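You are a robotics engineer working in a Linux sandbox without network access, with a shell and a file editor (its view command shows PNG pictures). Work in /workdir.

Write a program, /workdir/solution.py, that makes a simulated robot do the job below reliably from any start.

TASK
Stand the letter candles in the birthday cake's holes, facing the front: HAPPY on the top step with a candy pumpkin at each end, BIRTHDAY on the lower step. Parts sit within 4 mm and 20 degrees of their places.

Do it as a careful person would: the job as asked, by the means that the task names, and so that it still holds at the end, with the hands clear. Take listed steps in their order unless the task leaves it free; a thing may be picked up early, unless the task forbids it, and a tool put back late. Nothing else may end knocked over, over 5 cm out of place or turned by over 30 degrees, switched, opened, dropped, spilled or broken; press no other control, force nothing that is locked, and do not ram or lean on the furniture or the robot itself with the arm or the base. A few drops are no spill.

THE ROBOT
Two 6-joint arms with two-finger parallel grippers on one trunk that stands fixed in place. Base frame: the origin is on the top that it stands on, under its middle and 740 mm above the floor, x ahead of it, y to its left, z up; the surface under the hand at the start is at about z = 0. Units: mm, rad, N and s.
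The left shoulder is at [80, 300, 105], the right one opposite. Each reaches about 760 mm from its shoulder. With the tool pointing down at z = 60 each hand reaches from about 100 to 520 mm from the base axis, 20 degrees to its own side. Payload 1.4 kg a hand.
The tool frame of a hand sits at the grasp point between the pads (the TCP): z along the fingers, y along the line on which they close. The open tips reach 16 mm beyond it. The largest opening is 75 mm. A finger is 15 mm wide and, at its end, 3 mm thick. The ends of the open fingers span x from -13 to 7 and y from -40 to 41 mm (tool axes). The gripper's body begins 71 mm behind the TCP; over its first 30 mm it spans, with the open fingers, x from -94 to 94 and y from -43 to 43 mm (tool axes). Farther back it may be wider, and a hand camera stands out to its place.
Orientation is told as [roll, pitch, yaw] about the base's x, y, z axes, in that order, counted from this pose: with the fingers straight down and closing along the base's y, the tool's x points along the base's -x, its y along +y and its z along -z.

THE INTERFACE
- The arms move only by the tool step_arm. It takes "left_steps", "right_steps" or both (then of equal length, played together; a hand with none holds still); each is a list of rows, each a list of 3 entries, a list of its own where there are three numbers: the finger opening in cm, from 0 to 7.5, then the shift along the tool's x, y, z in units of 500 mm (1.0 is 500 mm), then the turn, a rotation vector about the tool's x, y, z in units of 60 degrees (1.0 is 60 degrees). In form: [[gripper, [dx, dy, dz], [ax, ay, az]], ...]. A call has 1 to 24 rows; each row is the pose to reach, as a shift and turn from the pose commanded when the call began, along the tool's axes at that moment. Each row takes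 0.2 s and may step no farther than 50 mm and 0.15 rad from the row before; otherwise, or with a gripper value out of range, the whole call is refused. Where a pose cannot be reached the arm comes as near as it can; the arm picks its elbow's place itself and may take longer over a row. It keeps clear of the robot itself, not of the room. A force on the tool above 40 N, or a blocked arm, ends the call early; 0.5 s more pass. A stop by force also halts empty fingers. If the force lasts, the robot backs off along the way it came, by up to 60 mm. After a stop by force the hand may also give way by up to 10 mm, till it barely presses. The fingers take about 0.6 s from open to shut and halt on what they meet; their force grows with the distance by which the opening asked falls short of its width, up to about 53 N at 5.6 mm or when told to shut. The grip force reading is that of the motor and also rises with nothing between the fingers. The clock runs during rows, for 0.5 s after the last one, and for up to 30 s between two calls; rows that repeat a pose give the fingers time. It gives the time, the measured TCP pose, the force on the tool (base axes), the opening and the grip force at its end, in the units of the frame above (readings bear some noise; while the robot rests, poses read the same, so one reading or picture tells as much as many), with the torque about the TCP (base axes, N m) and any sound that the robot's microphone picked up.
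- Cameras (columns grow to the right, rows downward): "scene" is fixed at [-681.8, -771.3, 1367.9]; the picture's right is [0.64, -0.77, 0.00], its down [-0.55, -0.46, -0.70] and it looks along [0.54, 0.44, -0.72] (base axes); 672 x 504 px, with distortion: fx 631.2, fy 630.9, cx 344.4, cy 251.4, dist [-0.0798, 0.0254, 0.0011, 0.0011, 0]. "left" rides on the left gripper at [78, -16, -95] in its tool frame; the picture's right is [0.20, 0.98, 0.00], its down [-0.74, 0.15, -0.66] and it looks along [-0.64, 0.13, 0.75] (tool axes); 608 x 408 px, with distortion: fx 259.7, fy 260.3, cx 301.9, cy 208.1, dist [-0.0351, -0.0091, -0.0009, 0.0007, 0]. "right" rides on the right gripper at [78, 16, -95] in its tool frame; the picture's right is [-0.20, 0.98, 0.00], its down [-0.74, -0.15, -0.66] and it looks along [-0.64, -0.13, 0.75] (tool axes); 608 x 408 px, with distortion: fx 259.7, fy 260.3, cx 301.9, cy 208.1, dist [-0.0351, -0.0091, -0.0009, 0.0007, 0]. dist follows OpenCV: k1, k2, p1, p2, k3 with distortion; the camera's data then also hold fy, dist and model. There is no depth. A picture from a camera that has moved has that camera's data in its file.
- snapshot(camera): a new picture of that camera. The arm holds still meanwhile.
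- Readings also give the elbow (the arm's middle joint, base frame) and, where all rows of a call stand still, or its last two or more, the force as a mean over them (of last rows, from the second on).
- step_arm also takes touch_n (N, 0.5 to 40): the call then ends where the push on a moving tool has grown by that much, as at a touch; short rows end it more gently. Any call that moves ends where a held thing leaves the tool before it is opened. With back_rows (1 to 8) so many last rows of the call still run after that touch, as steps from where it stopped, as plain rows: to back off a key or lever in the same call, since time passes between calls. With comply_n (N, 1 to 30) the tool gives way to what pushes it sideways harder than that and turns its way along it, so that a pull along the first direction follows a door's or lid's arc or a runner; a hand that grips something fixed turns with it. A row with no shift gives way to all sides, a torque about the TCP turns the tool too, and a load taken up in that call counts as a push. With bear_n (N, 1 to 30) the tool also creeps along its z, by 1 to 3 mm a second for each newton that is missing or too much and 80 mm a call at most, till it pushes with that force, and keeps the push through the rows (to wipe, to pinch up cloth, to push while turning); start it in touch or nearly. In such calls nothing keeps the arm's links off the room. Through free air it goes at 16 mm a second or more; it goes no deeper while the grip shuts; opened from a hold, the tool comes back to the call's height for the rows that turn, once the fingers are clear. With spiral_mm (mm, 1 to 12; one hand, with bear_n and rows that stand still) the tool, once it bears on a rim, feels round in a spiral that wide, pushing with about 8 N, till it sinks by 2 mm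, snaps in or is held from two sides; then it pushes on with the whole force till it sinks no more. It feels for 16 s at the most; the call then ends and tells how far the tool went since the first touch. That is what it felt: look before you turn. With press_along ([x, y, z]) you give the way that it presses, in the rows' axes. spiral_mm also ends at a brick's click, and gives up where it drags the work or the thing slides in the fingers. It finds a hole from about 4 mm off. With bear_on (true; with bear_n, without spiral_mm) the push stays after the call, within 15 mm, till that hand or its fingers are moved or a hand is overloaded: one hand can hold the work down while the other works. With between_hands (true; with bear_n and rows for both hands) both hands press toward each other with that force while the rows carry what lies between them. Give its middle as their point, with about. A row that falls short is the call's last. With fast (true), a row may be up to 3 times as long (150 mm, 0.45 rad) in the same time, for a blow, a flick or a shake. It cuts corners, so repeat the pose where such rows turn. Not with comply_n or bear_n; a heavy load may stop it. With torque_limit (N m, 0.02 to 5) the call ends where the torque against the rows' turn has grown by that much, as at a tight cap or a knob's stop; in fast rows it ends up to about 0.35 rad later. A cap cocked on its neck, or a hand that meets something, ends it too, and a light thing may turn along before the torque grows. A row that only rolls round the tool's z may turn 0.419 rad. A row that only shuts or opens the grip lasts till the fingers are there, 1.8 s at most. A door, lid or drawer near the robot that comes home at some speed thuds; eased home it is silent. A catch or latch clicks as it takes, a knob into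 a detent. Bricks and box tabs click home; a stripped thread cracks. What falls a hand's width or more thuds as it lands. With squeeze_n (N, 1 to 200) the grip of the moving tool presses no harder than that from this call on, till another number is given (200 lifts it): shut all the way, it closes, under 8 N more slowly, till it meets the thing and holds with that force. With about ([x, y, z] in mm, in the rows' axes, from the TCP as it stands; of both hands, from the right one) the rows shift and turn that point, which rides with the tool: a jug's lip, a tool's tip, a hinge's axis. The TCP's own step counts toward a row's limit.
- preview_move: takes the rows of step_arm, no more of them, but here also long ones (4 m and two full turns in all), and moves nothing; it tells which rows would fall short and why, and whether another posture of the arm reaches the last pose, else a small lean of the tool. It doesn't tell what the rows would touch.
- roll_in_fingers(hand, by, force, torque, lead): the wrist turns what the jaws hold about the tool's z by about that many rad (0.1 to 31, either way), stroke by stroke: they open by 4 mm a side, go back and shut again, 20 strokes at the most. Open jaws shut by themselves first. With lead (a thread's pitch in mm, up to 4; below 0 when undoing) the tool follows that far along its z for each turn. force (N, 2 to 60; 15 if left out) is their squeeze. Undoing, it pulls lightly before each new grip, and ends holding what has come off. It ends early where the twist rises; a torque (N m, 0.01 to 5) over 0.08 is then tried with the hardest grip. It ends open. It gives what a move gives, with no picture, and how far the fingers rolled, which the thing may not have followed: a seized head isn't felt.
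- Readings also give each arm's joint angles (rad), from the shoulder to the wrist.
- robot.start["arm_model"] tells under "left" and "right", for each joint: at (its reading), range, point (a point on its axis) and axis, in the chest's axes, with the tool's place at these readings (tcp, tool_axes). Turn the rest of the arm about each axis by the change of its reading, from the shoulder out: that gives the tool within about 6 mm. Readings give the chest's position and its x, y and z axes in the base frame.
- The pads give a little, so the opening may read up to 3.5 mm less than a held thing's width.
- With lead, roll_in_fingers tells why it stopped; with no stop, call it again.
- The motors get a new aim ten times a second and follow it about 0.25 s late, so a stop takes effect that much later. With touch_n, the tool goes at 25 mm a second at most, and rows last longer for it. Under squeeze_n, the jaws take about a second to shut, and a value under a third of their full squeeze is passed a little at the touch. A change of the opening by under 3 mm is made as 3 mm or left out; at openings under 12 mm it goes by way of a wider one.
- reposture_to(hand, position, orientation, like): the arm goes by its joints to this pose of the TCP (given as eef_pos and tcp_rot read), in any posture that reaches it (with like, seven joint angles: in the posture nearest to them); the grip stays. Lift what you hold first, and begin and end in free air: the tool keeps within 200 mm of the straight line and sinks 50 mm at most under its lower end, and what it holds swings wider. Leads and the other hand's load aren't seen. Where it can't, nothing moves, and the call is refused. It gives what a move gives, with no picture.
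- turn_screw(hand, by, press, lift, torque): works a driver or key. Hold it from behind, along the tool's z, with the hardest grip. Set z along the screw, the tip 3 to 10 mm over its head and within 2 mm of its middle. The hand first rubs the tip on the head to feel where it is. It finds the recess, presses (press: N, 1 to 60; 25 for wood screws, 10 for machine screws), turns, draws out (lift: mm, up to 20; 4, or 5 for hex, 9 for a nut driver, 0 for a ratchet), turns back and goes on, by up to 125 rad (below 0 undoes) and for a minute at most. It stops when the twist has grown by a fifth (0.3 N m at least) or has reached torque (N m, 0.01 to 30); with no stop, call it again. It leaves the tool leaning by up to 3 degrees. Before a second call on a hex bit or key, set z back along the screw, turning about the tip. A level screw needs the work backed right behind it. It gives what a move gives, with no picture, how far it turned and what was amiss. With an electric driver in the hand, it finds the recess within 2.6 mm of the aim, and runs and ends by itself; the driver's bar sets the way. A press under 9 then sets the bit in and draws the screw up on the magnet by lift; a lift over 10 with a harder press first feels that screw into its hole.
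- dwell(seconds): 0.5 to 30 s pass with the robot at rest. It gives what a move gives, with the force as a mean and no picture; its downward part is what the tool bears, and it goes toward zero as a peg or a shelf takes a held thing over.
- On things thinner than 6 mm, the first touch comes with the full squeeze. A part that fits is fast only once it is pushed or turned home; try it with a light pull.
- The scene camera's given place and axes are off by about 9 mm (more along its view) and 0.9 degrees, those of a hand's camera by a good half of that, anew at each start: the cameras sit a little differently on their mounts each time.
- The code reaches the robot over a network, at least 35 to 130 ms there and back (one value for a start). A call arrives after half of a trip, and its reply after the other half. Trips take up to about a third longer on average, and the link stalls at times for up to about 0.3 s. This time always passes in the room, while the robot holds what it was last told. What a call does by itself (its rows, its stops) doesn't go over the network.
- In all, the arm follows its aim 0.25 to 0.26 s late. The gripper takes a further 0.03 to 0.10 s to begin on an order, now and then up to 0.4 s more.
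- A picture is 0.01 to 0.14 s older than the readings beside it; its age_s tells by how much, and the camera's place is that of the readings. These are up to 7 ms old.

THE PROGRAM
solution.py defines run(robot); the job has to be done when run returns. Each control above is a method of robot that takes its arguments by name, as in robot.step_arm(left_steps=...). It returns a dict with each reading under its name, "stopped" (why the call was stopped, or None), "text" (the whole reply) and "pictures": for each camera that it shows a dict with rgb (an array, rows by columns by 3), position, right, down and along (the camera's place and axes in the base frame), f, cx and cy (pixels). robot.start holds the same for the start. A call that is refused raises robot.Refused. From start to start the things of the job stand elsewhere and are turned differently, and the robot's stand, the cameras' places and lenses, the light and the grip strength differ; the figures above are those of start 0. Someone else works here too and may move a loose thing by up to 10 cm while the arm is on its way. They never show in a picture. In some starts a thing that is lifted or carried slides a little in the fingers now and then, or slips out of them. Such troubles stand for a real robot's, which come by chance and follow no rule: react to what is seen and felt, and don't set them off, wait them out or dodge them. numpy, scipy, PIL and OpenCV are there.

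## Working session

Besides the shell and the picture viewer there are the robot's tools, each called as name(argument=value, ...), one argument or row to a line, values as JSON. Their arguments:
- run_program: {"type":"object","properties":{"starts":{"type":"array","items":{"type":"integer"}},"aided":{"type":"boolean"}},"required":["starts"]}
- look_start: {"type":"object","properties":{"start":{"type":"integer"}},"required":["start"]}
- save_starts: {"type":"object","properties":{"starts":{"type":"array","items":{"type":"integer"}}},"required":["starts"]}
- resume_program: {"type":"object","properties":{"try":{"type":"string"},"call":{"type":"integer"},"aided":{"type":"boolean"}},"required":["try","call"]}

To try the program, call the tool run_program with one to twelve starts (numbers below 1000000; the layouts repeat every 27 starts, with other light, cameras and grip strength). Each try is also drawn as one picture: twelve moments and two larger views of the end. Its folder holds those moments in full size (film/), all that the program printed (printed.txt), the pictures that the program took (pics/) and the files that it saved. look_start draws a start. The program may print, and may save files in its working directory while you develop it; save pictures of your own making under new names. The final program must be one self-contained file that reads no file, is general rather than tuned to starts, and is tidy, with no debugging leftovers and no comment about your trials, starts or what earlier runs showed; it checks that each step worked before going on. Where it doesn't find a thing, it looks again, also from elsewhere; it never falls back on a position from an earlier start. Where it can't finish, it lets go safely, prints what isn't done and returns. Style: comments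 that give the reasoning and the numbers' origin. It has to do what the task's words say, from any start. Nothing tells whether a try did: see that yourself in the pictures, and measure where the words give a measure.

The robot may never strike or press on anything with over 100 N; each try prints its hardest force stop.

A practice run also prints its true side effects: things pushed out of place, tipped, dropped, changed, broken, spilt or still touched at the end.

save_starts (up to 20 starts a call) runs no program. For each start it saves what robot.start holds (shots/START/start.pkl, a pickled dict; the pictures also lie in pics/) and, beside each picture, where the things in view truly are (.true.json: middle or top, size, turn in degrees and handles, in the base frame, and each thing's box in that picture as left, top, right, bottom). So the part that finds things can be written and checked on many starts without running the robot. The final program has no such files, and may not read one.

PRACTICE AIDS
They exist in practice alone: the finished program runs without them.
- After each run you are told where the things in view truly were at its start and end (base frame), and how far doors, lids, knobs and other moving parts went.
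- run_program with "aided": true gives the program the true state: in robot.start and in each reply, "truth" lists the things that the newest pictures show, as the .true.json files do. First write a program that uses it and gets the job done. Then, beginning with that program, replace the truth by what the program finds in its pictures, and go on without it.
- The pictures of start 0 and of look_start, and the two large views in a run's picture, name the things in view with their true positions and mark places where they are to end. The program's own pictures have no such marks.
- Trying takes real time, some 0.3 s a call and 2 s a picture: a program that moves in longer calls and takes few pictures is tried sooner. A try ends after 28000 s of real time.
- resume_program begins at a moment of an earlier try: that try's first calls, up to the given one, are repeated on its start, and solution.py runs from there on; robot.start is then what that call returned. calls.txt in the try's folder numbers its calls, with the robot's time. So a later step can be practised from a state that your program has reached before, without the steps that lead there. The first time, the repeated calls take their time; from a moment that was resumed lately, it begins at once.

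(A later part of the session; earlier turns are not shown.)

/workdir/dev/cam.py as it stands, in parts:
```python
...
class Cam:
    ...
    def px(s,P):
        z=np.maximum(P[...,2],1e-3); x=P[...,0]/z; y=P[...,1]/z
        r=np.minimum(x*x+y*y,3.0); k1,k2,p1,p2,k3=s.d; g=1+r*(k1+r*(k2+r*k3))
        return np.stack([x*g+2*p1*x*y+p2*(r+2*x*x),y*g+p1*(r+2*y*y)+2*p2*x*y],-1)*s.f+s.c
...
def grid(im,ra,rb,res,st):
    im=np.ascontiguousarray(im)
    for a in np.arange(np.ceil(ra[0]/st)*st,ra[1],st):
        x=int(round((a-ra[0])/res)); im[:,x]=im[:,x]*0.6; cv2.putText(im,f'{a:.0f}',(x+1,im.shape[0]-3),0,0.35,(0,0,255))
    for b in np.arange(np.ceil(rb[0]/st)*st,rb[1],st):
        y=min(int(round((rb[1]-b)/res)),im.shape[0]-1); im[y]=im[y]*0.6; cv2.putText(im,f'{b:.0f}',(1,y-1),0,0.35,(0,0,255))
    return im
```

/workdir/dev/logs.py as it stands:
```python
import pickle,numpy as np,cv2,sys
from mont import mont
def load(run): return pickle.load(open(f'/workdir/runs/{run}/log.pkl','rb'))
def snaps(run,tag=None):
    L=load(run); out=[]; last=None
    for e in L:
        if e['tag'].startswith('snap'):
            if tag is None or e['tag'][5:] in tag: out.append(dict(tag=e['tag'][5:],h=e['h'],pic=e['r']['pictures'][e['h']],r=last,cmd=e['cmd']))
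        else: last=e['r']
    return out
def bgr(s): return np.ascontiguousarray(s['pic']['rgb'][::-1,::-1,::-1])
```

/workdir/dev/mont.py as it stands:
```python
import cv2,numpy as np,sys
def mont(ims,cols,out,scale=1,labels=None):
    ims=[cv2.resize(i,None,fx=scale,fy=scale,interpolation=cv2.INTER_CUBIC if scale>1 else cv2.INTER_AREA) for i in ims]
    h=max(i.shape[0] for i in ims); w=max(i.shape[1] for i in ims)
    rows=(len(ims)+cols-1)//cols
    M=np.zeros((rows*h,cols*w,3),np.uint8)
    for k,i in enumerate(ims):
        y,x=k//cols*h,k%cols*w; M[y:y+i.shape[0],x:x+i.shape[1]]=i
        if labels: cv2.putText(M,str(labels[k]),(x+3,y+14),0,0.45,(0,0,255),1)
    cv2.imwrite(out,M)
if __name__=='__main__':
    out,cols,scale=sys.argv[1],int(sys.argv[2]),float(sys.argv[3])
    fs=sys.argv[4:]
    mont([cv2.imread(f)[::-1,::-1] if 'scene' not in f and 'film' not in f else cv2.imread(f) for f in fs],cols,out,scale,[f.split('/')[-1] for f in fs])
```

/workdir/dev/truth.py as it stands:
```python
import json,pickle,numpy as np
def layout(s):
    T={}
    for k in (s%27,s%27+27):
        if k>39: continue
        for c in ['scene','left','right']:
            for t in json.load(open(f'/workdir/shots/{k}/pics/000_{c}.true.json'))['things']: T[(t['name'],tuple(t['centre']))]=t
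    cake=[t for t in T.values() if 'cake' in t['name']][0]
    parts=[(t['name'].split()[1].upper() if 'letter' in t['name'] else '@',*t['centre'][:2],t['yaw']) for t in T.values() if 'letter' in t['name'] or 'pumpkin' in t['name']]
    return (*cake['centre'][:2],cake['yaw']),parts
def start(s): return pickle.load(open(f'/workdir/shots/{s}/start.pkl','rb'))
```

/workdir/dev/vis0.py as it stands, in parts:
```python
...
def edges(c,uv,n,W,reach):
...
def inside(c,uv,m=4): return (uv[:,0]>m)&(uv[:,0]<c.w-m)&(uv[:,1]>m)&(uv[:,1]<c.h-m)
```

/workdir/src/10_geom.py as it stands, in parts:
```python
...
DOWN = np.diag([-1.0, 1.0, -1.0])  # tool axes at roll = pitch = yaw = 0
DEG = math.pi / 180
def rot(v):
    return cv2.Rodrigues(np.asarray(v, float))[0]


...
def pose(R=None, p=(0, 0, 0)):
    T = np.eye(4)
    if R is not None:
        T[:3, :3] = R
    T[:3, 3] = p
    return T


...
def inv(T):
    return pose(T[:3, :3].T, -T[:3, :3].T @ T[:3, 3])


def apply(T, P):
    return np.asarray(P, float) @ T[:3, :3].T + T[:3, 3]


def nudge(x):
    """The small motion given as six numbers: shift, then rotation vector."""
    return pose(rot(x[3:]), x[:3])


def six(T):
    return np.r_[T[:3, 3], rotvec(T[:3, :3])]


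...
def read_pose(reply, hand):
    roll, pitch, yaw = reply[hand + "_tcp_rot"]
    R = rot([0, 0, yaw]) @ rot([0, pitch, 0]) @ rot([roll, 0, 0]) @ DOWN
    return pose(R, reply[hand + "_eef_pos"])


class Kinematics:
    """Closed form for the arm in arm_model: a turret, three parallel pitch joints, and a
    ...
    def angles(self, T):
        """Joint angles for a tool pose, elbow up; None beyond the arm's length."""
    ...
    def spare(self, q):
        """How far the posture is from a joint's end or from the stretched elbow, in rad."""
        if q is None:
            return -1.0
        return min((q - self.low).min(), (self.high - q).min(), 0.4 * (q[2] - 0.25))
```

View /workdir/view/a.png

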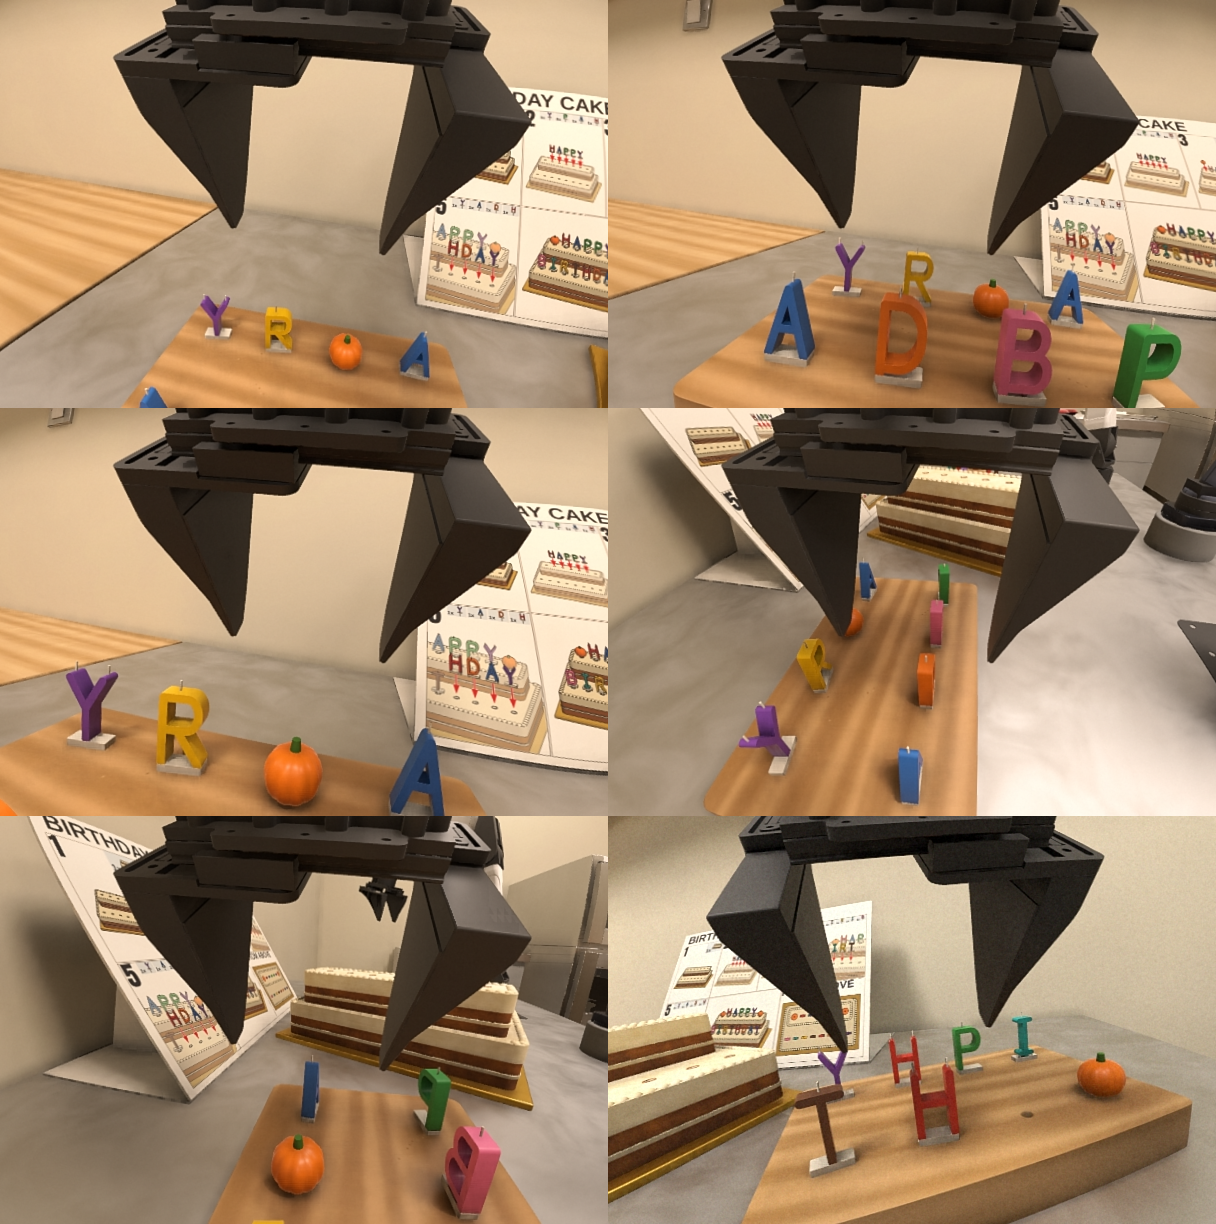

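View /workdir/view/b.png

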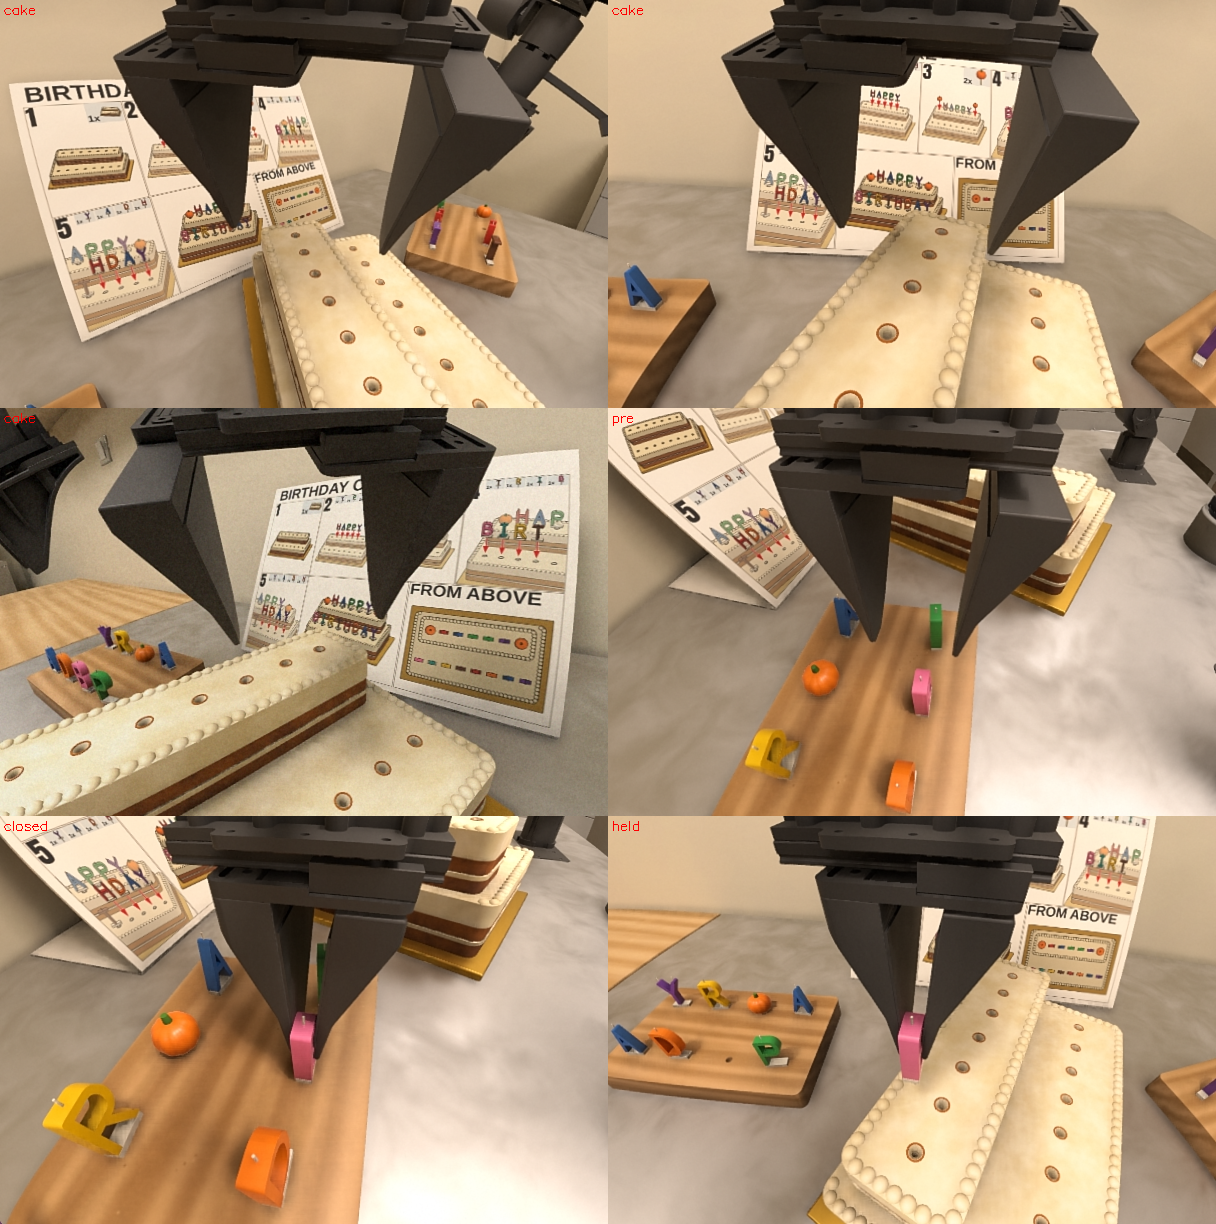

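```bash
cd /workdir/dev && cat > col0.py <<'EOF'
from vis0 import *
from truth import *
import json
g,X=pickle.load(open('fing.pkl','rb'))
def chroma(v): 
    l=np.log(np.asarray(v,float)+4); return np.array([l[0]-l[1],l[2]-l[1],l[1]])
def grip(c,r,h):
    # far finger's inner face and near finger's front
    T=inv(c.T)@read_pose(r,h)
    m=cv2.erode((c.rgb.max(2)<110).astype(np.uint8),np.ones((7,7)))[-110:,150:-150]>0
    return chroma(c.rgb[-110:,150:-150][m].mean(0))
for k in range(0,40,2):
    st=start(k); out=''
    for h in('left','right'):
        c=Cam(st['pictures'][h]); out+=f' {h[0]} {grip(c,st,h)}'
    print(k,out)
S=snaps('005_start3',['block','cake'])
for s in S[::3]: print(s['h'],s['tag'],grip(Cam(s['pic']),s['r'],s['h']))
mont([cv2.imread(f'../shots/{k}/pics/000_{h}.png')[::-1,::-1] for k in (1,2,4,6,9,12,18,21,27,33) for h in('left','right')],4,'../view/a.png',0.55)
print(json.load(open('../shots/1/pics/000_left.true.json'))['things'][:3])
EOF
python col0.py
```

```text
0  l [ 0.08 -0.13  3.85] r [ 0.03 -0.06  3.87]
2  l [ 0.1  -0.17  3.78] r [ 0.1  -0.13  3.9 ]
4  l [ 0.06 -0.09  3.94] r [ 0.07 -0.1   3.85]
6  l [ 0.09 -0.09  3.82] r [ 0.07 -0.13  3.85]
8  l [ 0.1  -0.13  3.82] r [ 0.04 -0.09  4.03]
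10  l [ 0.11 -0.11  3.9 ] r [ 0.04 -0.02  4.03]
12  l [ 0.1  -0.08  3.86] r [ 0.08 -0.11  3.84]
14  l [ 0.09 -0.11  3.85] r [ 0.04 -0.05  3.89]
16  l [ 0.08 -0.09  3.85] r [ 0.07 -0.08  3.99]
18  l [ 0.08 -0.11  3.94] r [ 0.06 -0.07  3.9 ]
20  l [ 0.06 -0.11  3.82] r [ 0.08 -0.11  3.87]
22  l [ 0.09 -0.09  3.89] r [ 0.07 -0.05  3.96]
24  l [ 0.11 -0.1   3.92] r [ 0.09 -0.1   3.88]
26  l [ 0.06 -0.1   3.94] r [ 0.08 -0.1   3.95]
28  l [ 0.08 -0.11  3.97] r [ 0.09 -0.11  3.77]
30  l [ 0.09 -0.06  3.95] r [ 0.08 -0.1   3.91]
32  l [ 0.09 -0.1   4.03] r [ 0.05 -0.1   4.07]
34  l [ 0.06 -0.08  3.74] r [ 0.05 -0.08  3.83]
36  l [ 0.09 -0.08  3.81] r [ 0.08 -0.07  3.81]
38  l [ 0.02 -0.07  3.71] r [ 0.07 -0.11  3.94]
left block [ 0.16 -0.2   3.73]
left block [ 0.18 -0.21  3.51]
left block [ 0.21 -0.24  3.64]
left block [ 0.17 -0.19  3.69]
left block [ 0.19 -0.23  3.77]
right block [ 0.1  -0.14  3.71]
right block [ 0.1  -0.14  3.64]
right block [ 0.14 -0.18  3.76]
right block [ 0.12 -0.19  3.76]
left cake [ 0.19 -0.23  3.68]
left cake [ 0.16 -0.19  3.79]
left cake [ 0.18 -0.22  3.78]
right cake [ 0.11 -0.16  3.77]
right cake [ 0.08 -0.11  3.93]
[{'name': 'birthday cake', 'centre': [380.0, 25.0, 52.0], 'size': [320.0, 210.0, 104.0], 'yaw': -86.0, 'tilt': 0, 'foot_top_z': [0.0, 104.0], 'box': [-34, -37, 187, 202]}, {'name': 'candy pumpkin', 'centre': [403.0, 349.0, 30.0], 'size': [26.0, 26.0, 49.0], 'yaw': 42.0, 'tilt': 1, 'foot_top_z': [5.0, 55.0], 'box': [347, 122, 383, 158]}, {'name': 'letter h candle', 'centre': [352.0, -284.0, 37.0], 'size': [22.0, 9.0, 62.0], 'yaw': -93.0, 'tilt': 0, 'foot_top_z': [6.0, 68.0]}]
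```

View /workdir/view/a.png

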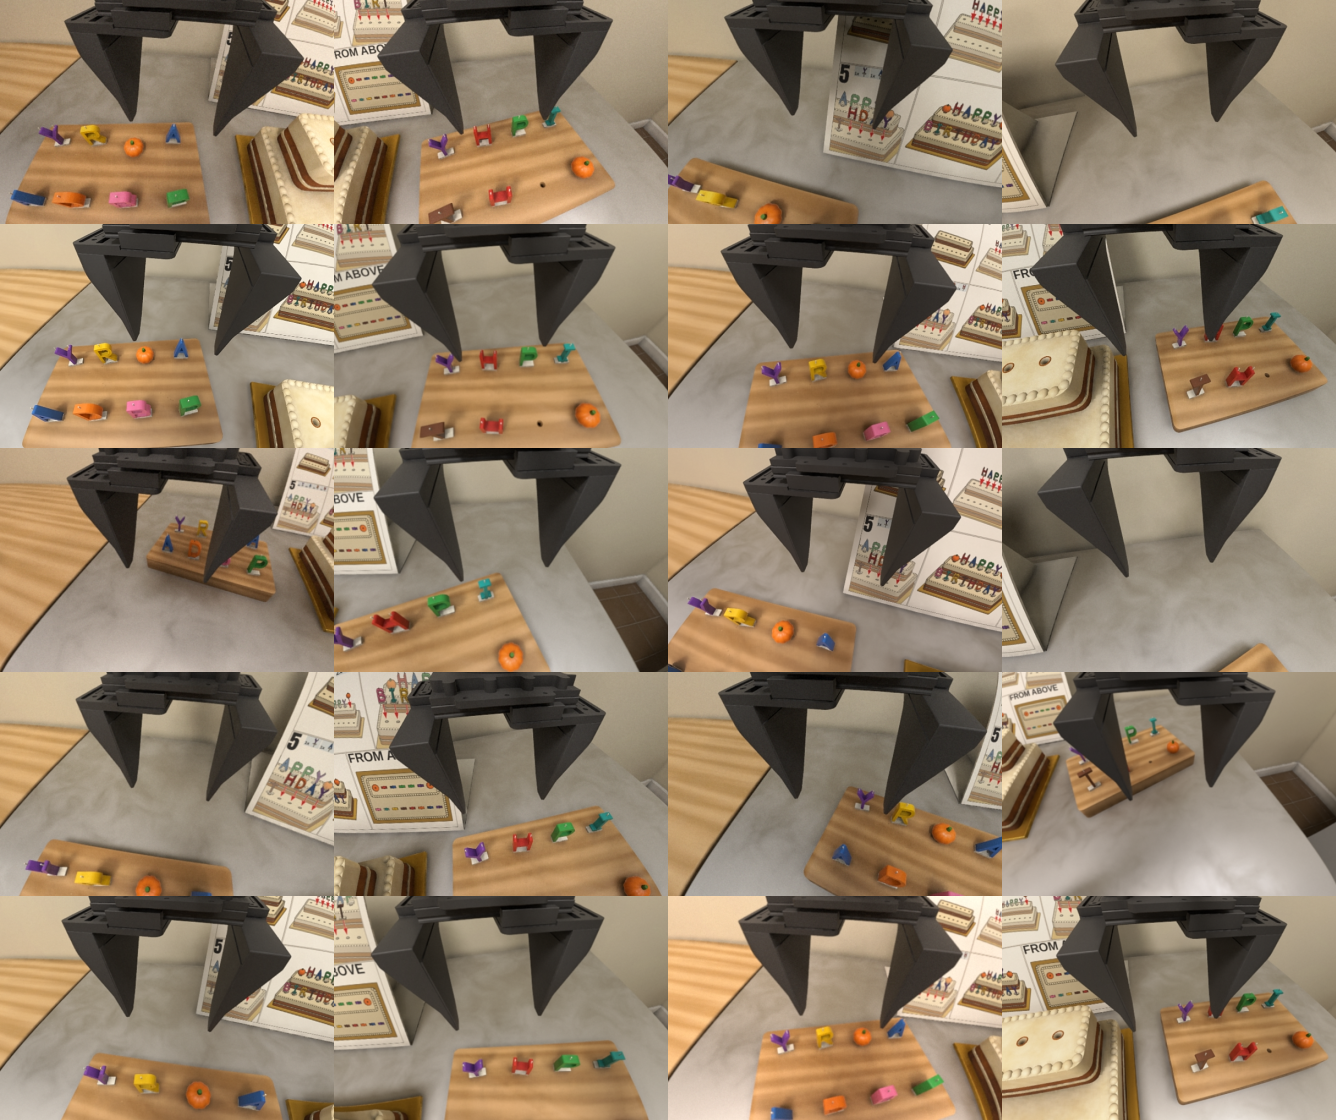

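```bash
cd /workdir && cat > src/20_solid.py <<'EOF'


# --------------------------------------------------------------------------------------
# Convex solids: they give outlines to look for, hide things, and stand in the way
# --------------------------------------------------------------------------------------

class Solid:
    def __init__(self, corners):
        self.hull = ConvexHull(np.asarray(corners, float))
        self.corners = self.hull.points[self.hull.vertices]
        self.planes = np.unique(self.hull.equations.round(4), axis=0)

    def distance(self, P):
        """Distance of points from the solid: below 0 inside, a little short off its edges."""
        return (P @ self.planes[:, :3].T + self.planes[:, 3]).max(axis=-1)

    def crossed(self, eye, P, grow=0.0):
        """Which of the lines from eye to the points P pass through the solid."""
        start = self.planes[:, :3] @ eye + self.planes[:, 3] - grow
        rate = (P - eye) @ self.planes[:, :3].T
        rate[np.abs(rate) < 1e-9] = 1e-9
        at = -start / rate
        enter = np.where(rate < 0, at, 0).max(axis=1)
        leave = np.where(rate > 0, at, 1).min(axis=1)
        return enter < leave

    def edge_points(self, step):
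        """Rows of: a point on an edge, the edge's direction, the normals of its two faces."""
        hull, rows = self.hull, []
        for face, others in enumerate(hull.neighbors):
            for k, other in enumerate(others):
                first, second = hull.equations[[face, other], :3]
                if other > face and first @ second < 0.9999:
                    a, b = hull.points[np.delete(hull.simplices[face], k)]
                    length = np.linalg.norm(b - a)
                    count = max(1, round(length / step))
                    rows += [(a + (b - a) * (i + 0.5) / count, (b - a) / length, first, second)
                             for i in range(count)]
        return np.array(rows)


class Shape:
    """Several solids as one thing."""

    def __init__(self, solids, step):
        self.solids = solids
        rows = np.concatenate([solid.edge_points(step) for solid in solids])
        self.edges = rows[np.min([solid.distance(rows[:, 0]) for solid in solids], axis=0) > -0.05]

    def crossed(self, eye, P, grow=0.0):
        return np.any([solid.crossed(eye, P, grow) for solid in self.solids], axis=0)

    def outline(self, eye, clear):
        """The outline as seen from eye, where at least clear mm of background show beside it."""
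        P, along, first, second = self.edges.transpose(1, 0, 2)
        rim = np.sum((eye - P) * first, axis=1) * np.sum((eye - P) * second, axis=1) < 0
        P, along, outward = P[rim], along[rim], (first + second)[rim]
        across = np.cross(along, P - eye)
        across *= (np.sign(np.sum(across * outward, axis=1)) / np.linalg.norm(across, axis=1))[:, None]
        covered = np.zeros(len(P), bool)
        for offset in (0.1, clear):
            covered |= self.crossed(eye, eye + 3 * (P + offset * across - eye))
        return P[~covered], along[~covered], across[~covered]


def box(xs, ys, zs):
    return Solid([(x, y, z) for x in xs for y in ys for z in zs])


def circle(count):
    a = np.arange(count) * 2 * math.pi / count
    return np.c_[np.cos(a), np.sin(a), np.zeros(count)]


def turned(profile, count):
    """The solid with these (radius, height) round the z axis."""
    return Solid(np.concatenate([radius * circle(count) + (0, 0, z) for radius, z in profile]))


def slab(half_x, y0, y1, radius, zs):
    """A box with rounded upright edges."""
    rim = radius * circle(16)
    centres = [(x, y, z) for x in (radius - half_x, half_x - radius) for y in (y0 + radius, y1 - radius) for z in zs]
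    return Solid(np.concatenate([rim + centre for centre in centres]))


def border(half_x, y0, y1, radius, z, step):
    """Points round a level rectangle with rounded corners: (points, along, outward)."""
    points, outward = [], []
    centres = np.array([(half_x - radius, y1 - radius, z), (radius - half_x, y1 - radius, z),
                        (radius - half_x, y0 + radius, z), (half_x - radius, y0 + radius, z)])
    for k, centre in enumerate(centres):
        outward.append(circle(8)[2 * k + 1])
        points.append(centre + radius * outward[-1])
        side, run = circle(4)[(k + 1) % 4], centres[(k + 1) % 4] - centre
        count = round(np.linalg.norm(run) / step)
        outward += [side] * count
        points += [centre + radius * side + run * (i + 0.5) / count for i in range(count)]
    return np.array(points), np.cross((0, 0, 1), outward), np.array(outward)


def hidden(eye, P, things, grow=0.0):
    """Which points are hidden from eye by things, given as (pose, solid or shape)."""
    out = np.zeros(len(P), bool)
    for T, thing in things:
        back = inv(T)
        out |= thing.crossed(apply(back, eye), apply(back, P), grow)
    return out
EOF
cd dev && cat > m1.py <<'EOF'
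from vis0 import *
D=pickle.load(open('poses.pkl','rb'))
S=snaps('006_start15',['cake','stair','held'])+snaps('005_start3',['cake','stair','held'])
obs=[]
for s in S:
    c=Cam(s['pic'])
    for st in D:
        for o in D[st][1]:
            if np.allclose(o['camT'],c.T) and o['tag']!='stair': obs.append((c,o['Tco']))
print(len(obs))
pickle.dump(obs,open('cakeobs.pkl','wb'))
# median orthophotos
def ortho(o,a,b,ra,rb,res,n,minc=0.3,occ=()):
    A,B=np.meshgrid(np.arange(ra[0],ra[1],res),np.arange(rb[1],rb[0],-res)); P=(np.array(o)+A[...,None]*np.array(a)+B[...,None]*np.array(b)).reshape(-1,3)
    st=[]
    for c,T in obs:
        eye=inv(T)[:3,3]; Pc=apply(T,P); uv=c.px(Pc); d=eye-P; cs=d@n/np.linalg.norm(d,axis=1)
        ok=inside(c,uv)&(cs>minc)&(Pc[:,2]>20)
        for so in occ: ok&=~so.crossed(eye,P)
        u=uv.reshape(*A.shape,2).astype(np.float32); im=cv2.remap(c.rgb,u[...,0],u[...,1],cv2.INTER_LINEAR).astype(np.float32)
        im[~ok.reshape(A.shape)|(im.max(2)-im.min(2)<14)&(im.max(2)<70)]=np.nan; st.append(im)
    import warnings; warnings.simplefilter('ignore')
    return grid(np.nan_to_num(np.nanmedian(st,0)).astype(np.uint8),ra,rb,res,10)[...,::-1]
top=box((-128,128),(6,76),(58,103)); low=box((-144,144),(-89,89),(6,57))
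ims=[ortho((0,0,104),(1,0,0),(0,1,0),(-145,-40),(-5,90),0.25,np.array([0,0,1.])),
ortho((0,0,58),(1,0,0),(0,1,0),(-160,-55),(-100,-5),0.25,np.array([0,0,1.]),occ=[top]),
ortho((0,0,4),(1,0,0),(0,1,0),(-175,-70),(-120,-25),0.25,np.array([0,0,1.]),occ=[top,low]),
ortho((0,5,0),(1,0,0),(0,0,1),(-140,-35),(45,115),0.25,np.array([0,-1,0.]),0.2),
ortho((0,-90,0),(1,0,0),(0,0,1),(-160,-55),(-5,65),0.25,np.array([0,-1,0.]),0.2),
ortho((0,90,0),(1,0,0),(0,0,1),(-160,-55),(-5,65),0.25,np.array([0,1,0.]),0.2)]
mont(ims,3,'../view/a.png')
EOF
python m1.py
```

```text
52
```

View /workdir/view/a.png

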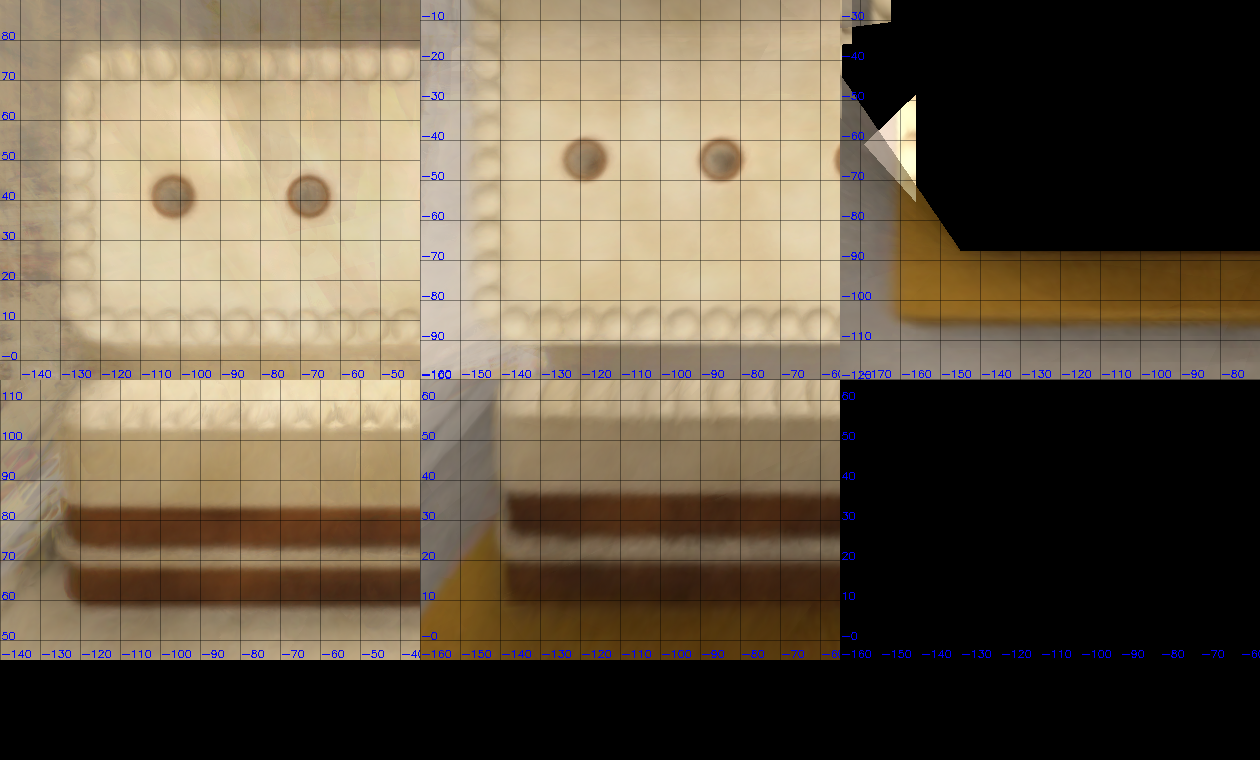

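```bash
cd /workdir/dev && cat > q.py <<'EOF'
exec(open('/workdir/src/10_geom.py').read())
from truth import *
np.set_printoptions(precision=2,suppress=True,linewidth=200)
st=start(9); K={h:Kinematics(st['arm_model'][h],np.array(st['chest position'])) for h in('left','right')}
k=K['left']; print(k.base,k.offset,k.height,k.upper,k.fore,k.drop,k.wrist,k.low,k.high,K['right'].low,K['right'].high)
print('     '+' '.join('%7d'%r for r in range(60,660,50)))
for z in (20,60,100,140,180,220,260,300):
    o=[]
    for r in range(60,660,50):
        t=[t for t in range(-60,91) if k.spare(k.angles(pose(DOWN@rot([0,-t*DEG,0]),(k.base[0]+r,k.base[1],z))))>0.05]
        o.append('%3d,%3d'%(t[0],t[-1]) if t else '   -   ')
    print('%4d'%z,' '.join(o))
print({k:(v if k not in('pictures','arm_model','text') else '..') for k,v in st.items()})
print({k:v for k,v in st['pictures']['left'].items() if k!='rgb'})
for s in (9,12,18,21): print([six(read_pose(start(s),h))[:3] for h in K])
EOF
python q.py; python - <<'EOF'
import sys; sys.path.insert(0,'/workdir/dev')
from logs import *
L=load('007_start3')
for e in L:
    if not e['tag'].startswith('snap'): print(e['r']['text']); print(list(e['r'].keys())); break
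for e in L:
    if e['tag'].startswith('snap'): print(e['r']['text'][:300]); print(list(e['r'].keys())); break
L=load('008_start0')
print({e['r']['text'].split('\n')[0][:200] for e in L if not e['r']['text'].startswith('time')})
EOF
```

```text
[ 59.9 299.9] 19.980990966416062 105.0 264.0303202285677 252.20140760907736 74.00606432295832 [ -43.99   -0.   -166.33] [-3.02 -1.54 -0.21 -4.44 -1.54 -2.06] [ 2.58  2.06  2.81 -1.37  1.54  2.06] [-2.58 -1.54 -0.21 -4.44 -1.54 -2.06] [ 3.02  2.06  2.81 -1.37  1.54  2.06]
          60     110     160     210     260     310     360     410     460     510     560     610
  20 -60, 30 -60, 40 -51, 52 -41, 53 -32, 58 -25, 67 -17, 79  -9, 82   1, 85  13, 89  24, 90  35, 90
  60 -60, 35 -48, 45 -39, 55 -31, 64 -25, 66 -18, 73 -11, 85  -4, 87   5, 90  16, 90  27, 90  38, 90
 100 -13, 35 -24, 50 -23, 60 -20, 72 -15, 75 -10, 80  -5, 90   2, 90   9, 90  21, 90  31, 90  42, 90
 140  27, 35   0, 54  -7, 65  -8, 77  -6, 85  -2, 88   2, 90   8, 90  15, 90  25, 90  36, 90  46, 90
 180    -     18, 54   8, 72   4, 83   4, 90   6, 90   9, 90  14, 90  21, 90  31, 90  41, 90  51, 90
 220    -     31, 54  20, 79  15, 90  14, 90  15, 90  17, 90  21, 90  28, 90  37, 90  46, 90  56, 90
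 260    -     41, 54  31, 83  25, 90  23, 90  23, 90  25, 90  28, 90  35, 90  44, 90  52, 90  61, 90
 300    -     49, 54  40, 83  34, 90  32, 90  31, 90  32, 90  36, 90  43, 90  51, 90  59, 90  68, 90
{'stopped': None, 'text': '..', 'time_s': 0.0, 'left_eef_pos': [203.8, 515.2, 134.1], 'left_tcp_rot': [-0.007, 0.012, 0.009], 'left_force': [0.3, 0.7, -0.1], 'left_ft_torque': [-0.05, 0.01, -0.04], 'left_width': 74.9, 'left_finger_force': 0.1, 'left_joint angles': [-0.852, 0.063, 0.0, 1.726, 1.365, 1.574, -0.843], 'left_elbow': [84.1, 328.0, 369.1], 'right_eef_pos': [399.1, -296.8, 130.8], 'right_tcp_rot': [0.007, -0.005, -0.009], 'right_force': [0.0, 0.2, -0.8], 'right_ft_torque': [0.01, -0.03, -0.06], 'right_width': 74.9, 'right_finger_force': 0.1, 'right_joint angles': [0.003, 0.435, 0.0, 1.271, 1.431, 1.564, 0.012], 'right_elbow': [190.9, -299.1, 344.9], 'chest position': [-0.1, -0.1, 105.0], 'chest axes': [[1.0, 0.0, 0.0], [0.0, 1.0, 0.0], [0.0, 0.0, 1.0]], 'pictures': '..', 'arm_model': '..'}
{'position': array([126.7, 499.3, 230. ]), 'right': array([-0.21,  0.98, -0.01]), 'down': array([0.74, 0.16, 0.65]), 'along': array([ 0.63,  0.13, -0.76]), 'f': 259.7, 'cx': 301.9, 'cy': 208.1, 'fy': 260.3, 'dist': array([-0.04, -0.01, -0.  ,  0.  ,  0.  ]), 'model': 'radial', 'age_s': 0.022}
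[array([203.8, 515.2, 134.1]), array([ 399.1, -296.8,  130.8])]
[array([308.6, 296.6, 135.7]), array([ 397.8, -296.7,  129.8])]
[array([400. , 296.2, 119. ]), array([ 308.9, -297.5,  130.2])]
[array([399.4, 296.9, 130.4]), array([ 189.7, -523.2,  131.1])]
time_s: 3.1
left_eef_pos: [417.6, 317.2, 110.0]
left_tcp_rot: [-0.012, -0.16, -1.365]
left_force: [6.8, -1.1, 1.6]
left_ft_torque: [0.08, 0.05, 0.04]
left_width: 55.0
left_finger_force: 0.0
left_joint angles: [-0.003, 0.346, 0.0, 1.459, 1.318, 1.412, -1.368]
left_elbow: [168.9, 299.8, 352.9]
right_eef_pos: [399.2, -297.0, 130.5]
right_tcp_rot: [0.009, -0.007, -0.007]
right_force: [0.1, -0.1, -0.2]
right_ft_torque: [0.0, -0.02, 0.03]
right_width: 75.0
right_finger_force: 0.1
right_joint angles: [0.003, 0.435, 0.0, 1.272, 1.429, 1.562, 0.012]
right_elbow: [191.1, -299.0, 345.1]
left joints allow a turn about the tool's z of: [0.524, -3.665]
chest position: [0.4, -0.2, 105.0]
chest axes: [[1.0, 0.0, 0.0], [0.0, 1.0, 0.0], [0.0, 0.0, 1.0]]
['stopped', 'text', 'time_s', 'left_eef_pos', 'left_tcp_rot', 'left_force', 'left_ft_torque', 'left_width', 'left_finger_force', 'left_joint angles', 'left_elbow', 'right_eef_pos', 'right_tcp_rot', 'right_force', 'right_ft_torque', 'right_width', 'right_finger_force', 'right_joint angles', 'right_elbow', "left joints allow a turn about the tool's z of", 'chest position', 'chest axes', 'pictures']
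taken
['stopped', 'text', 'taken', 'pictures']
set()
```

```bash
cd /workdir/dev && python - <<'EOF'
from logs import *
import collections
for run in ('004_start0','005_start3','006_start15','007_start3','008_start0'):
    L=load(run); c=collections.Counter()
    for e in L:
        r=e['r']
        for k in r:
            if not k.startswith(('left_','right_','chest','time','text','stopped','pictures','taken','left joints','right joints')): c[(k,str(r[k])[:250])]+=1
        if r['stopped']: c[('STOP',r['stopped'])]+=1
        for l in r['text'].split('\n'):
            if not l.startswith(('left_','right_','chest','time','taken','left joints','right joints')): c[l[:250]]+=1
    print(run,c)
EOF
cat ../runs/008_start0/calls.txt | sed -n 1,5p | cut -c1-300; ls ../runs/008_start0 ../runs/007_start3/pics | head -30
```

```text
004_start0 Counter({('truth', "[{'name': 'birthday cake', 'centre': [266.0, -16.0, 52.0], 'size': [320.0, 210.0, 104.0], 'yaw': -91.0, 'tilt': 0, 'foot_top_z': [0.0, 104.0]}, {'name': 'candy pumpkin', 'centre': [357.0, 258.0, 31.0], 'size': [26.0, 26.0, 49.0], 'yaw': -82.0, 'tilt'"): 13})
005_start3 Counter({('right hand out of reach, approached as far as the arm can', 'row 2 (row 2: the arm would meet the other arm; short by 4.0 mm and 0.052 rad)'): 1, 'right hand out of reach, approached as far as the arm can: row 2 (row 2: the arm would meet the other arm; short by 4.0 mm and 0.052 rad)': 1})
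006_start15 Counter()
007_start3 Counter()
008_start0 Counter({('left hand out of reach, approached as far as the arm can', 'row 5 (row 5: joint 4 at its end (1 is at the shoulder); short by 26.0 mm and 0.087 rad)'): 1, 'left hand out of reach, approached as far as the arm can: row 5 (row 5: joint 4 at its end (1 is at the shoulder); short by 26.0 mm and 0.087 rad)': 1})
1 1.4 s step_arm
2 2.2 s reposture_to
3 5.5 s step_arm
4 6.5 s step_arm
5 7.6 s dwell
../runs/007_start3/pics:
000_left.json
000_left.png
000_right.json
000_right.png
000_scene.json
000_scene.png
003_left.json
003_left.png
008_left.json
008_left.png
011_left.json
011_left.png
013_left.json
013_left.png
015_left.json
015_left.png
019_right.json
019_right.png
022_right.json
022_right.png
024_right.json
024_right.png
026_right.json
026_right.png
029_right.json
029_right.png
031_right.json
031_right.png
033_right.json
```

```bash
cd /workdir && df -h . | tail -1 && cat > src/30_picture.py <<'EOF'


# --------------------------------------------------------------------------------------
# Pictures, and fitting the pose of a known shape to their edges
# --------------------------------------------------------------------------------------

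class Picture:
    def __init__(self, data):
        self.raw = np.asarray(data["rgb"], np.float32)
        self.size = np.array(self.raw.shape[1::-1])
        self.focal = np.array([data["f"], data["fy"]])
        self.centre = np.array([data["cx"], data["cy"]])
        self.dist = np.array(data["dist"], float)
        u, _, vt = np.linalg.svd(np.array([data["right"], data["down"], data["along"]]).T)
        self.read = pose(u @ vt, data["position"])  # where the robot takes the camera to be
        self.rgb = self.raw

    def px(self, P):
        """Pixels of points given in the camera's frame."""
        xy = P[..., :2] / np.maximum(P[..., 2:], 1e-3)
        x, y = xy[..., 0], xy[..., 1]
        r = np.minimum(x * x + y * y, 3.0)  # the lens model folds back beyond the picture's corners
        k1, k2, p1, p2, k3 = self.dist
        gain = 1 + r * (k1 + r * (k2 + r * k3))
        bent = np.stack([x * gain + 2 * p1 * x * y + p2 * (r + 2 * x * x),
                         y * gain + 2 * p2 * x * y + p1 * (r + 2 * y * y)], -1)
        return bent * self.focal + self.centre

    def rays(self, uv):
        xy = (np.asarray(uv, float) - self.centre) / self.focal
        for _ in range(8):
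            xy = xy + (uv - self.px(np.c_[xy, np.ones(len(xy))])) / self.focal
        return np.c_[xy, np.ones(len(xy))]

    def shows(self, P, margin=4):
        uv = self.px(P)
        return (P[..., 2] > 20) & np.all((uv > margin) & (uv < self.size - margin), axis=-1)

    def at(self, uv, image=None):
        """Samples at a table of pixels (rows x columns x 2)."""
        return cv2.remap(self.rgb if image is None else image, uv.astype(np.float32), None,
                         cv2.INTER_LINEAR, borderMode=cv2.BORDER_REPLICATE)

    def motion(self, T, P):
        """How the pixels of a thing's points P move with a small motion of the thing."""
        uv = self.px(apply(T, P))
        shifts = np.stack([self.px(apply(T, P + 0.01 * e)) - uv for e in np.eye(3)], -1) / 0.01
        return uv, np.concatenate([shifts, np.cross(P[:, None], shifts)], -1)
EOF
cat > src/60_arm.py <<'EOF'


# --------------------------------------------------------------------------------------
# An arm: moving it, and what is known of its errors
# --------------------------------------------------------------------------------------

class Blocked(Exception):
    """A move was stopped by force or fell short."""


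class Arm:
    def __init__(self, robot, name):
        self.robot, self.name = robot, name
        self.kin = Kinematics(robot.start["arm_model"][name], np.array(robot.start["chest position"]))
        self.side = np.sign(self.kin.base[1])
        self.note(robot.start)
        self.given_mount = inv(self.read) @ Picture(robot.start["pictures"][name]).read
        self.errors = np.zeros(12)  # six joint offsets, then the camera's offset on its mount
        self.opening = self.width
        self.aim = self.wanted = self.read  # the commanded pose, and the reading it is meant to give
        self.lead = np.zeros(6)

    def note(self, reply):
        self.read = read_pose(reply, self.name)
        self.width = reply[self.name + "_width"]
        self.force = np.array(reply[self.name + "_force"])

    @property
    def mount(self):
        return self.given_mount @ nudge(self.errors[6:])

    def true_angles(self):
        return self.kin.angles(self.read) + self.errors[:6]

    def tool(self):
        return self.kin.tool(self.true_angles())

    def as_read(self, q):
        return self.kin.tool(q - self.errors[:6])

    def send(self, poses, opening=None, rest=0, **options):
        """Commands one row for each pose, and rest more that stand still."""
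        if opening is not None:
            self.opening = opening
        poses = list(poses) + [poses[-1]] * rest
        for first in range(0, len(poses), 24):
            steps = [six(inv(self.aim) @ T) for T in poses[first:first + 24]]
            rows = [[min(self.opening / 10, 7.5), (x[:3] / 500).tolist(), (x[3:] / (60 * DEG)).tolist()]
                    for x in steps]
            reply = self.robot.step_arm(**{self.name + "_steps": rows}, **options)
            self.note(reply)
            self.aim = self.aim @ nudge(steps[-1])
            if reply["stopped"] or "out of reach" in reply["text"]:
                self.aim = self.wanted = self.read
                self.lead[:] = 0
                raise Blocked(f"the {self.name} arm was stopped: {reply['stopped'] or 'out of reach'}")

    def follow(self, path, opening=None, rest=2):
        """Goes along a finely spaced list of postures, in rows of up to 35 mm and 0.11 rad."""
        poses = [self.as_read(q) for q in path]
        rows = [self.aim]
        for here, ahead in zip(poses, poses[1:]):
            step = six(inv(rows[-1]) @ ahead)
            if np.linalg.norm(step[:3]) > 35 or np.linalg.norm(step[3:]) > 0.11:
                rows.append(here)
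        self.wanted, self.lead = poses[-1], np.zeros(6)
        self.send(rows[1:] + poses[-1:], opening, rest)

    def anchor(self):
        """Rows count from the commanded pose, which is never reported: this sets it anew."""
        R = self.read[:3, :3] @ DOWN
        turn = [math.atan2(R[2, 1], R[2, 2]), -math.asin(R[2, 0]), math.atan2(R[1, 0], R[0, 0])]
        self.aim = self.wanted = self.read
        self.note(self.robot.reposture_to(hand=self.name, position=self.read[:3, 3].tolist(), orientation=turn))

    def look(self):
        return Picture(self.robot.snapshot(camera=self.name)["pictures"][self.name])
EOF
cat > dev/wrap.py <<'EOF'


# ---- development wrapper
import pickle as _pickle, traceback as _tb, time as _time
class _Rec:
    def __init__(s,r): s._r=r; s.start=r.start; s.log=[('start',{},s._strip(r.start))]
    def _strip(s,r):
        r=dict(r); r['pictures']={k:{a:b for a,b in v.items() if a!='rgb'} for k,v in (r.get('pictures') or {}).items()}; return r
    def __getattr__(s,n):
        f=getattr(s._r,n)
        def g(**k):
            try: r=f(**k)
            except Exception as e:
                s.log.append((n,k,'refused '+str(e))); raise
            s.log.append((n,k,s._strip(r))); return r
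        return g if n!='Refused' else f
_run=run
def run(robot):
    global REC
    REC=_Rec(robot); t=_time.time()
    try: _run(REC)
    except Exception: print(_tb.format_exc())
    finally:
        _pickle.dump(REC.log,open('log.pkl','wb')); print('calls',len(REC.log),'real',round(_time.time()-t),'cpu',round(_time.process_time())); print(' '*2600)
EOF
cat > dev/s1.py <<'EOF'
def posture(arm,turret,r,z,tilt,roll):
    t=arm.side*turret*DEG
    T=pose(rot([0,0,t])@rot([0,-tilt*DEG,0])@rot([0,0,arm.side*roll*DEG])@DOWN,(*(arm.kin.base+r*np.array([math.cos(t),math.sin(t)])),z))
    return arm.kin.angles(T)
def go(arm,q,opening=None):
    arm.follow(np.linspace(arm.kin.angles(arm.aim),q,200),opening)
def run(robot):
    for name in('left','right'):
        a=Arm(robot,name); a.anchor(); q=a.true_angles(); q[1]-=0.25; go(a,q)
        for i,v in enumerate([(10,170,220,24,0),(35,230,220,19,-100),(-5,210,220,19,-60),(-35,230,220,19,-10),(-58,280,220,19,35)]):
            go(a,posture(a,*v),0); a.look()
        go(a,posture(a,20,200,220,24,0))
EOF
cat src/10_geom.py src/20_solid.py src/30_picture.py src/60_arm.py dev/s1.py dev/wrap.py > solution.py; python -c "import solution"
```

```text
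/dev/vda        252G  1.8G   80G   3% /
```

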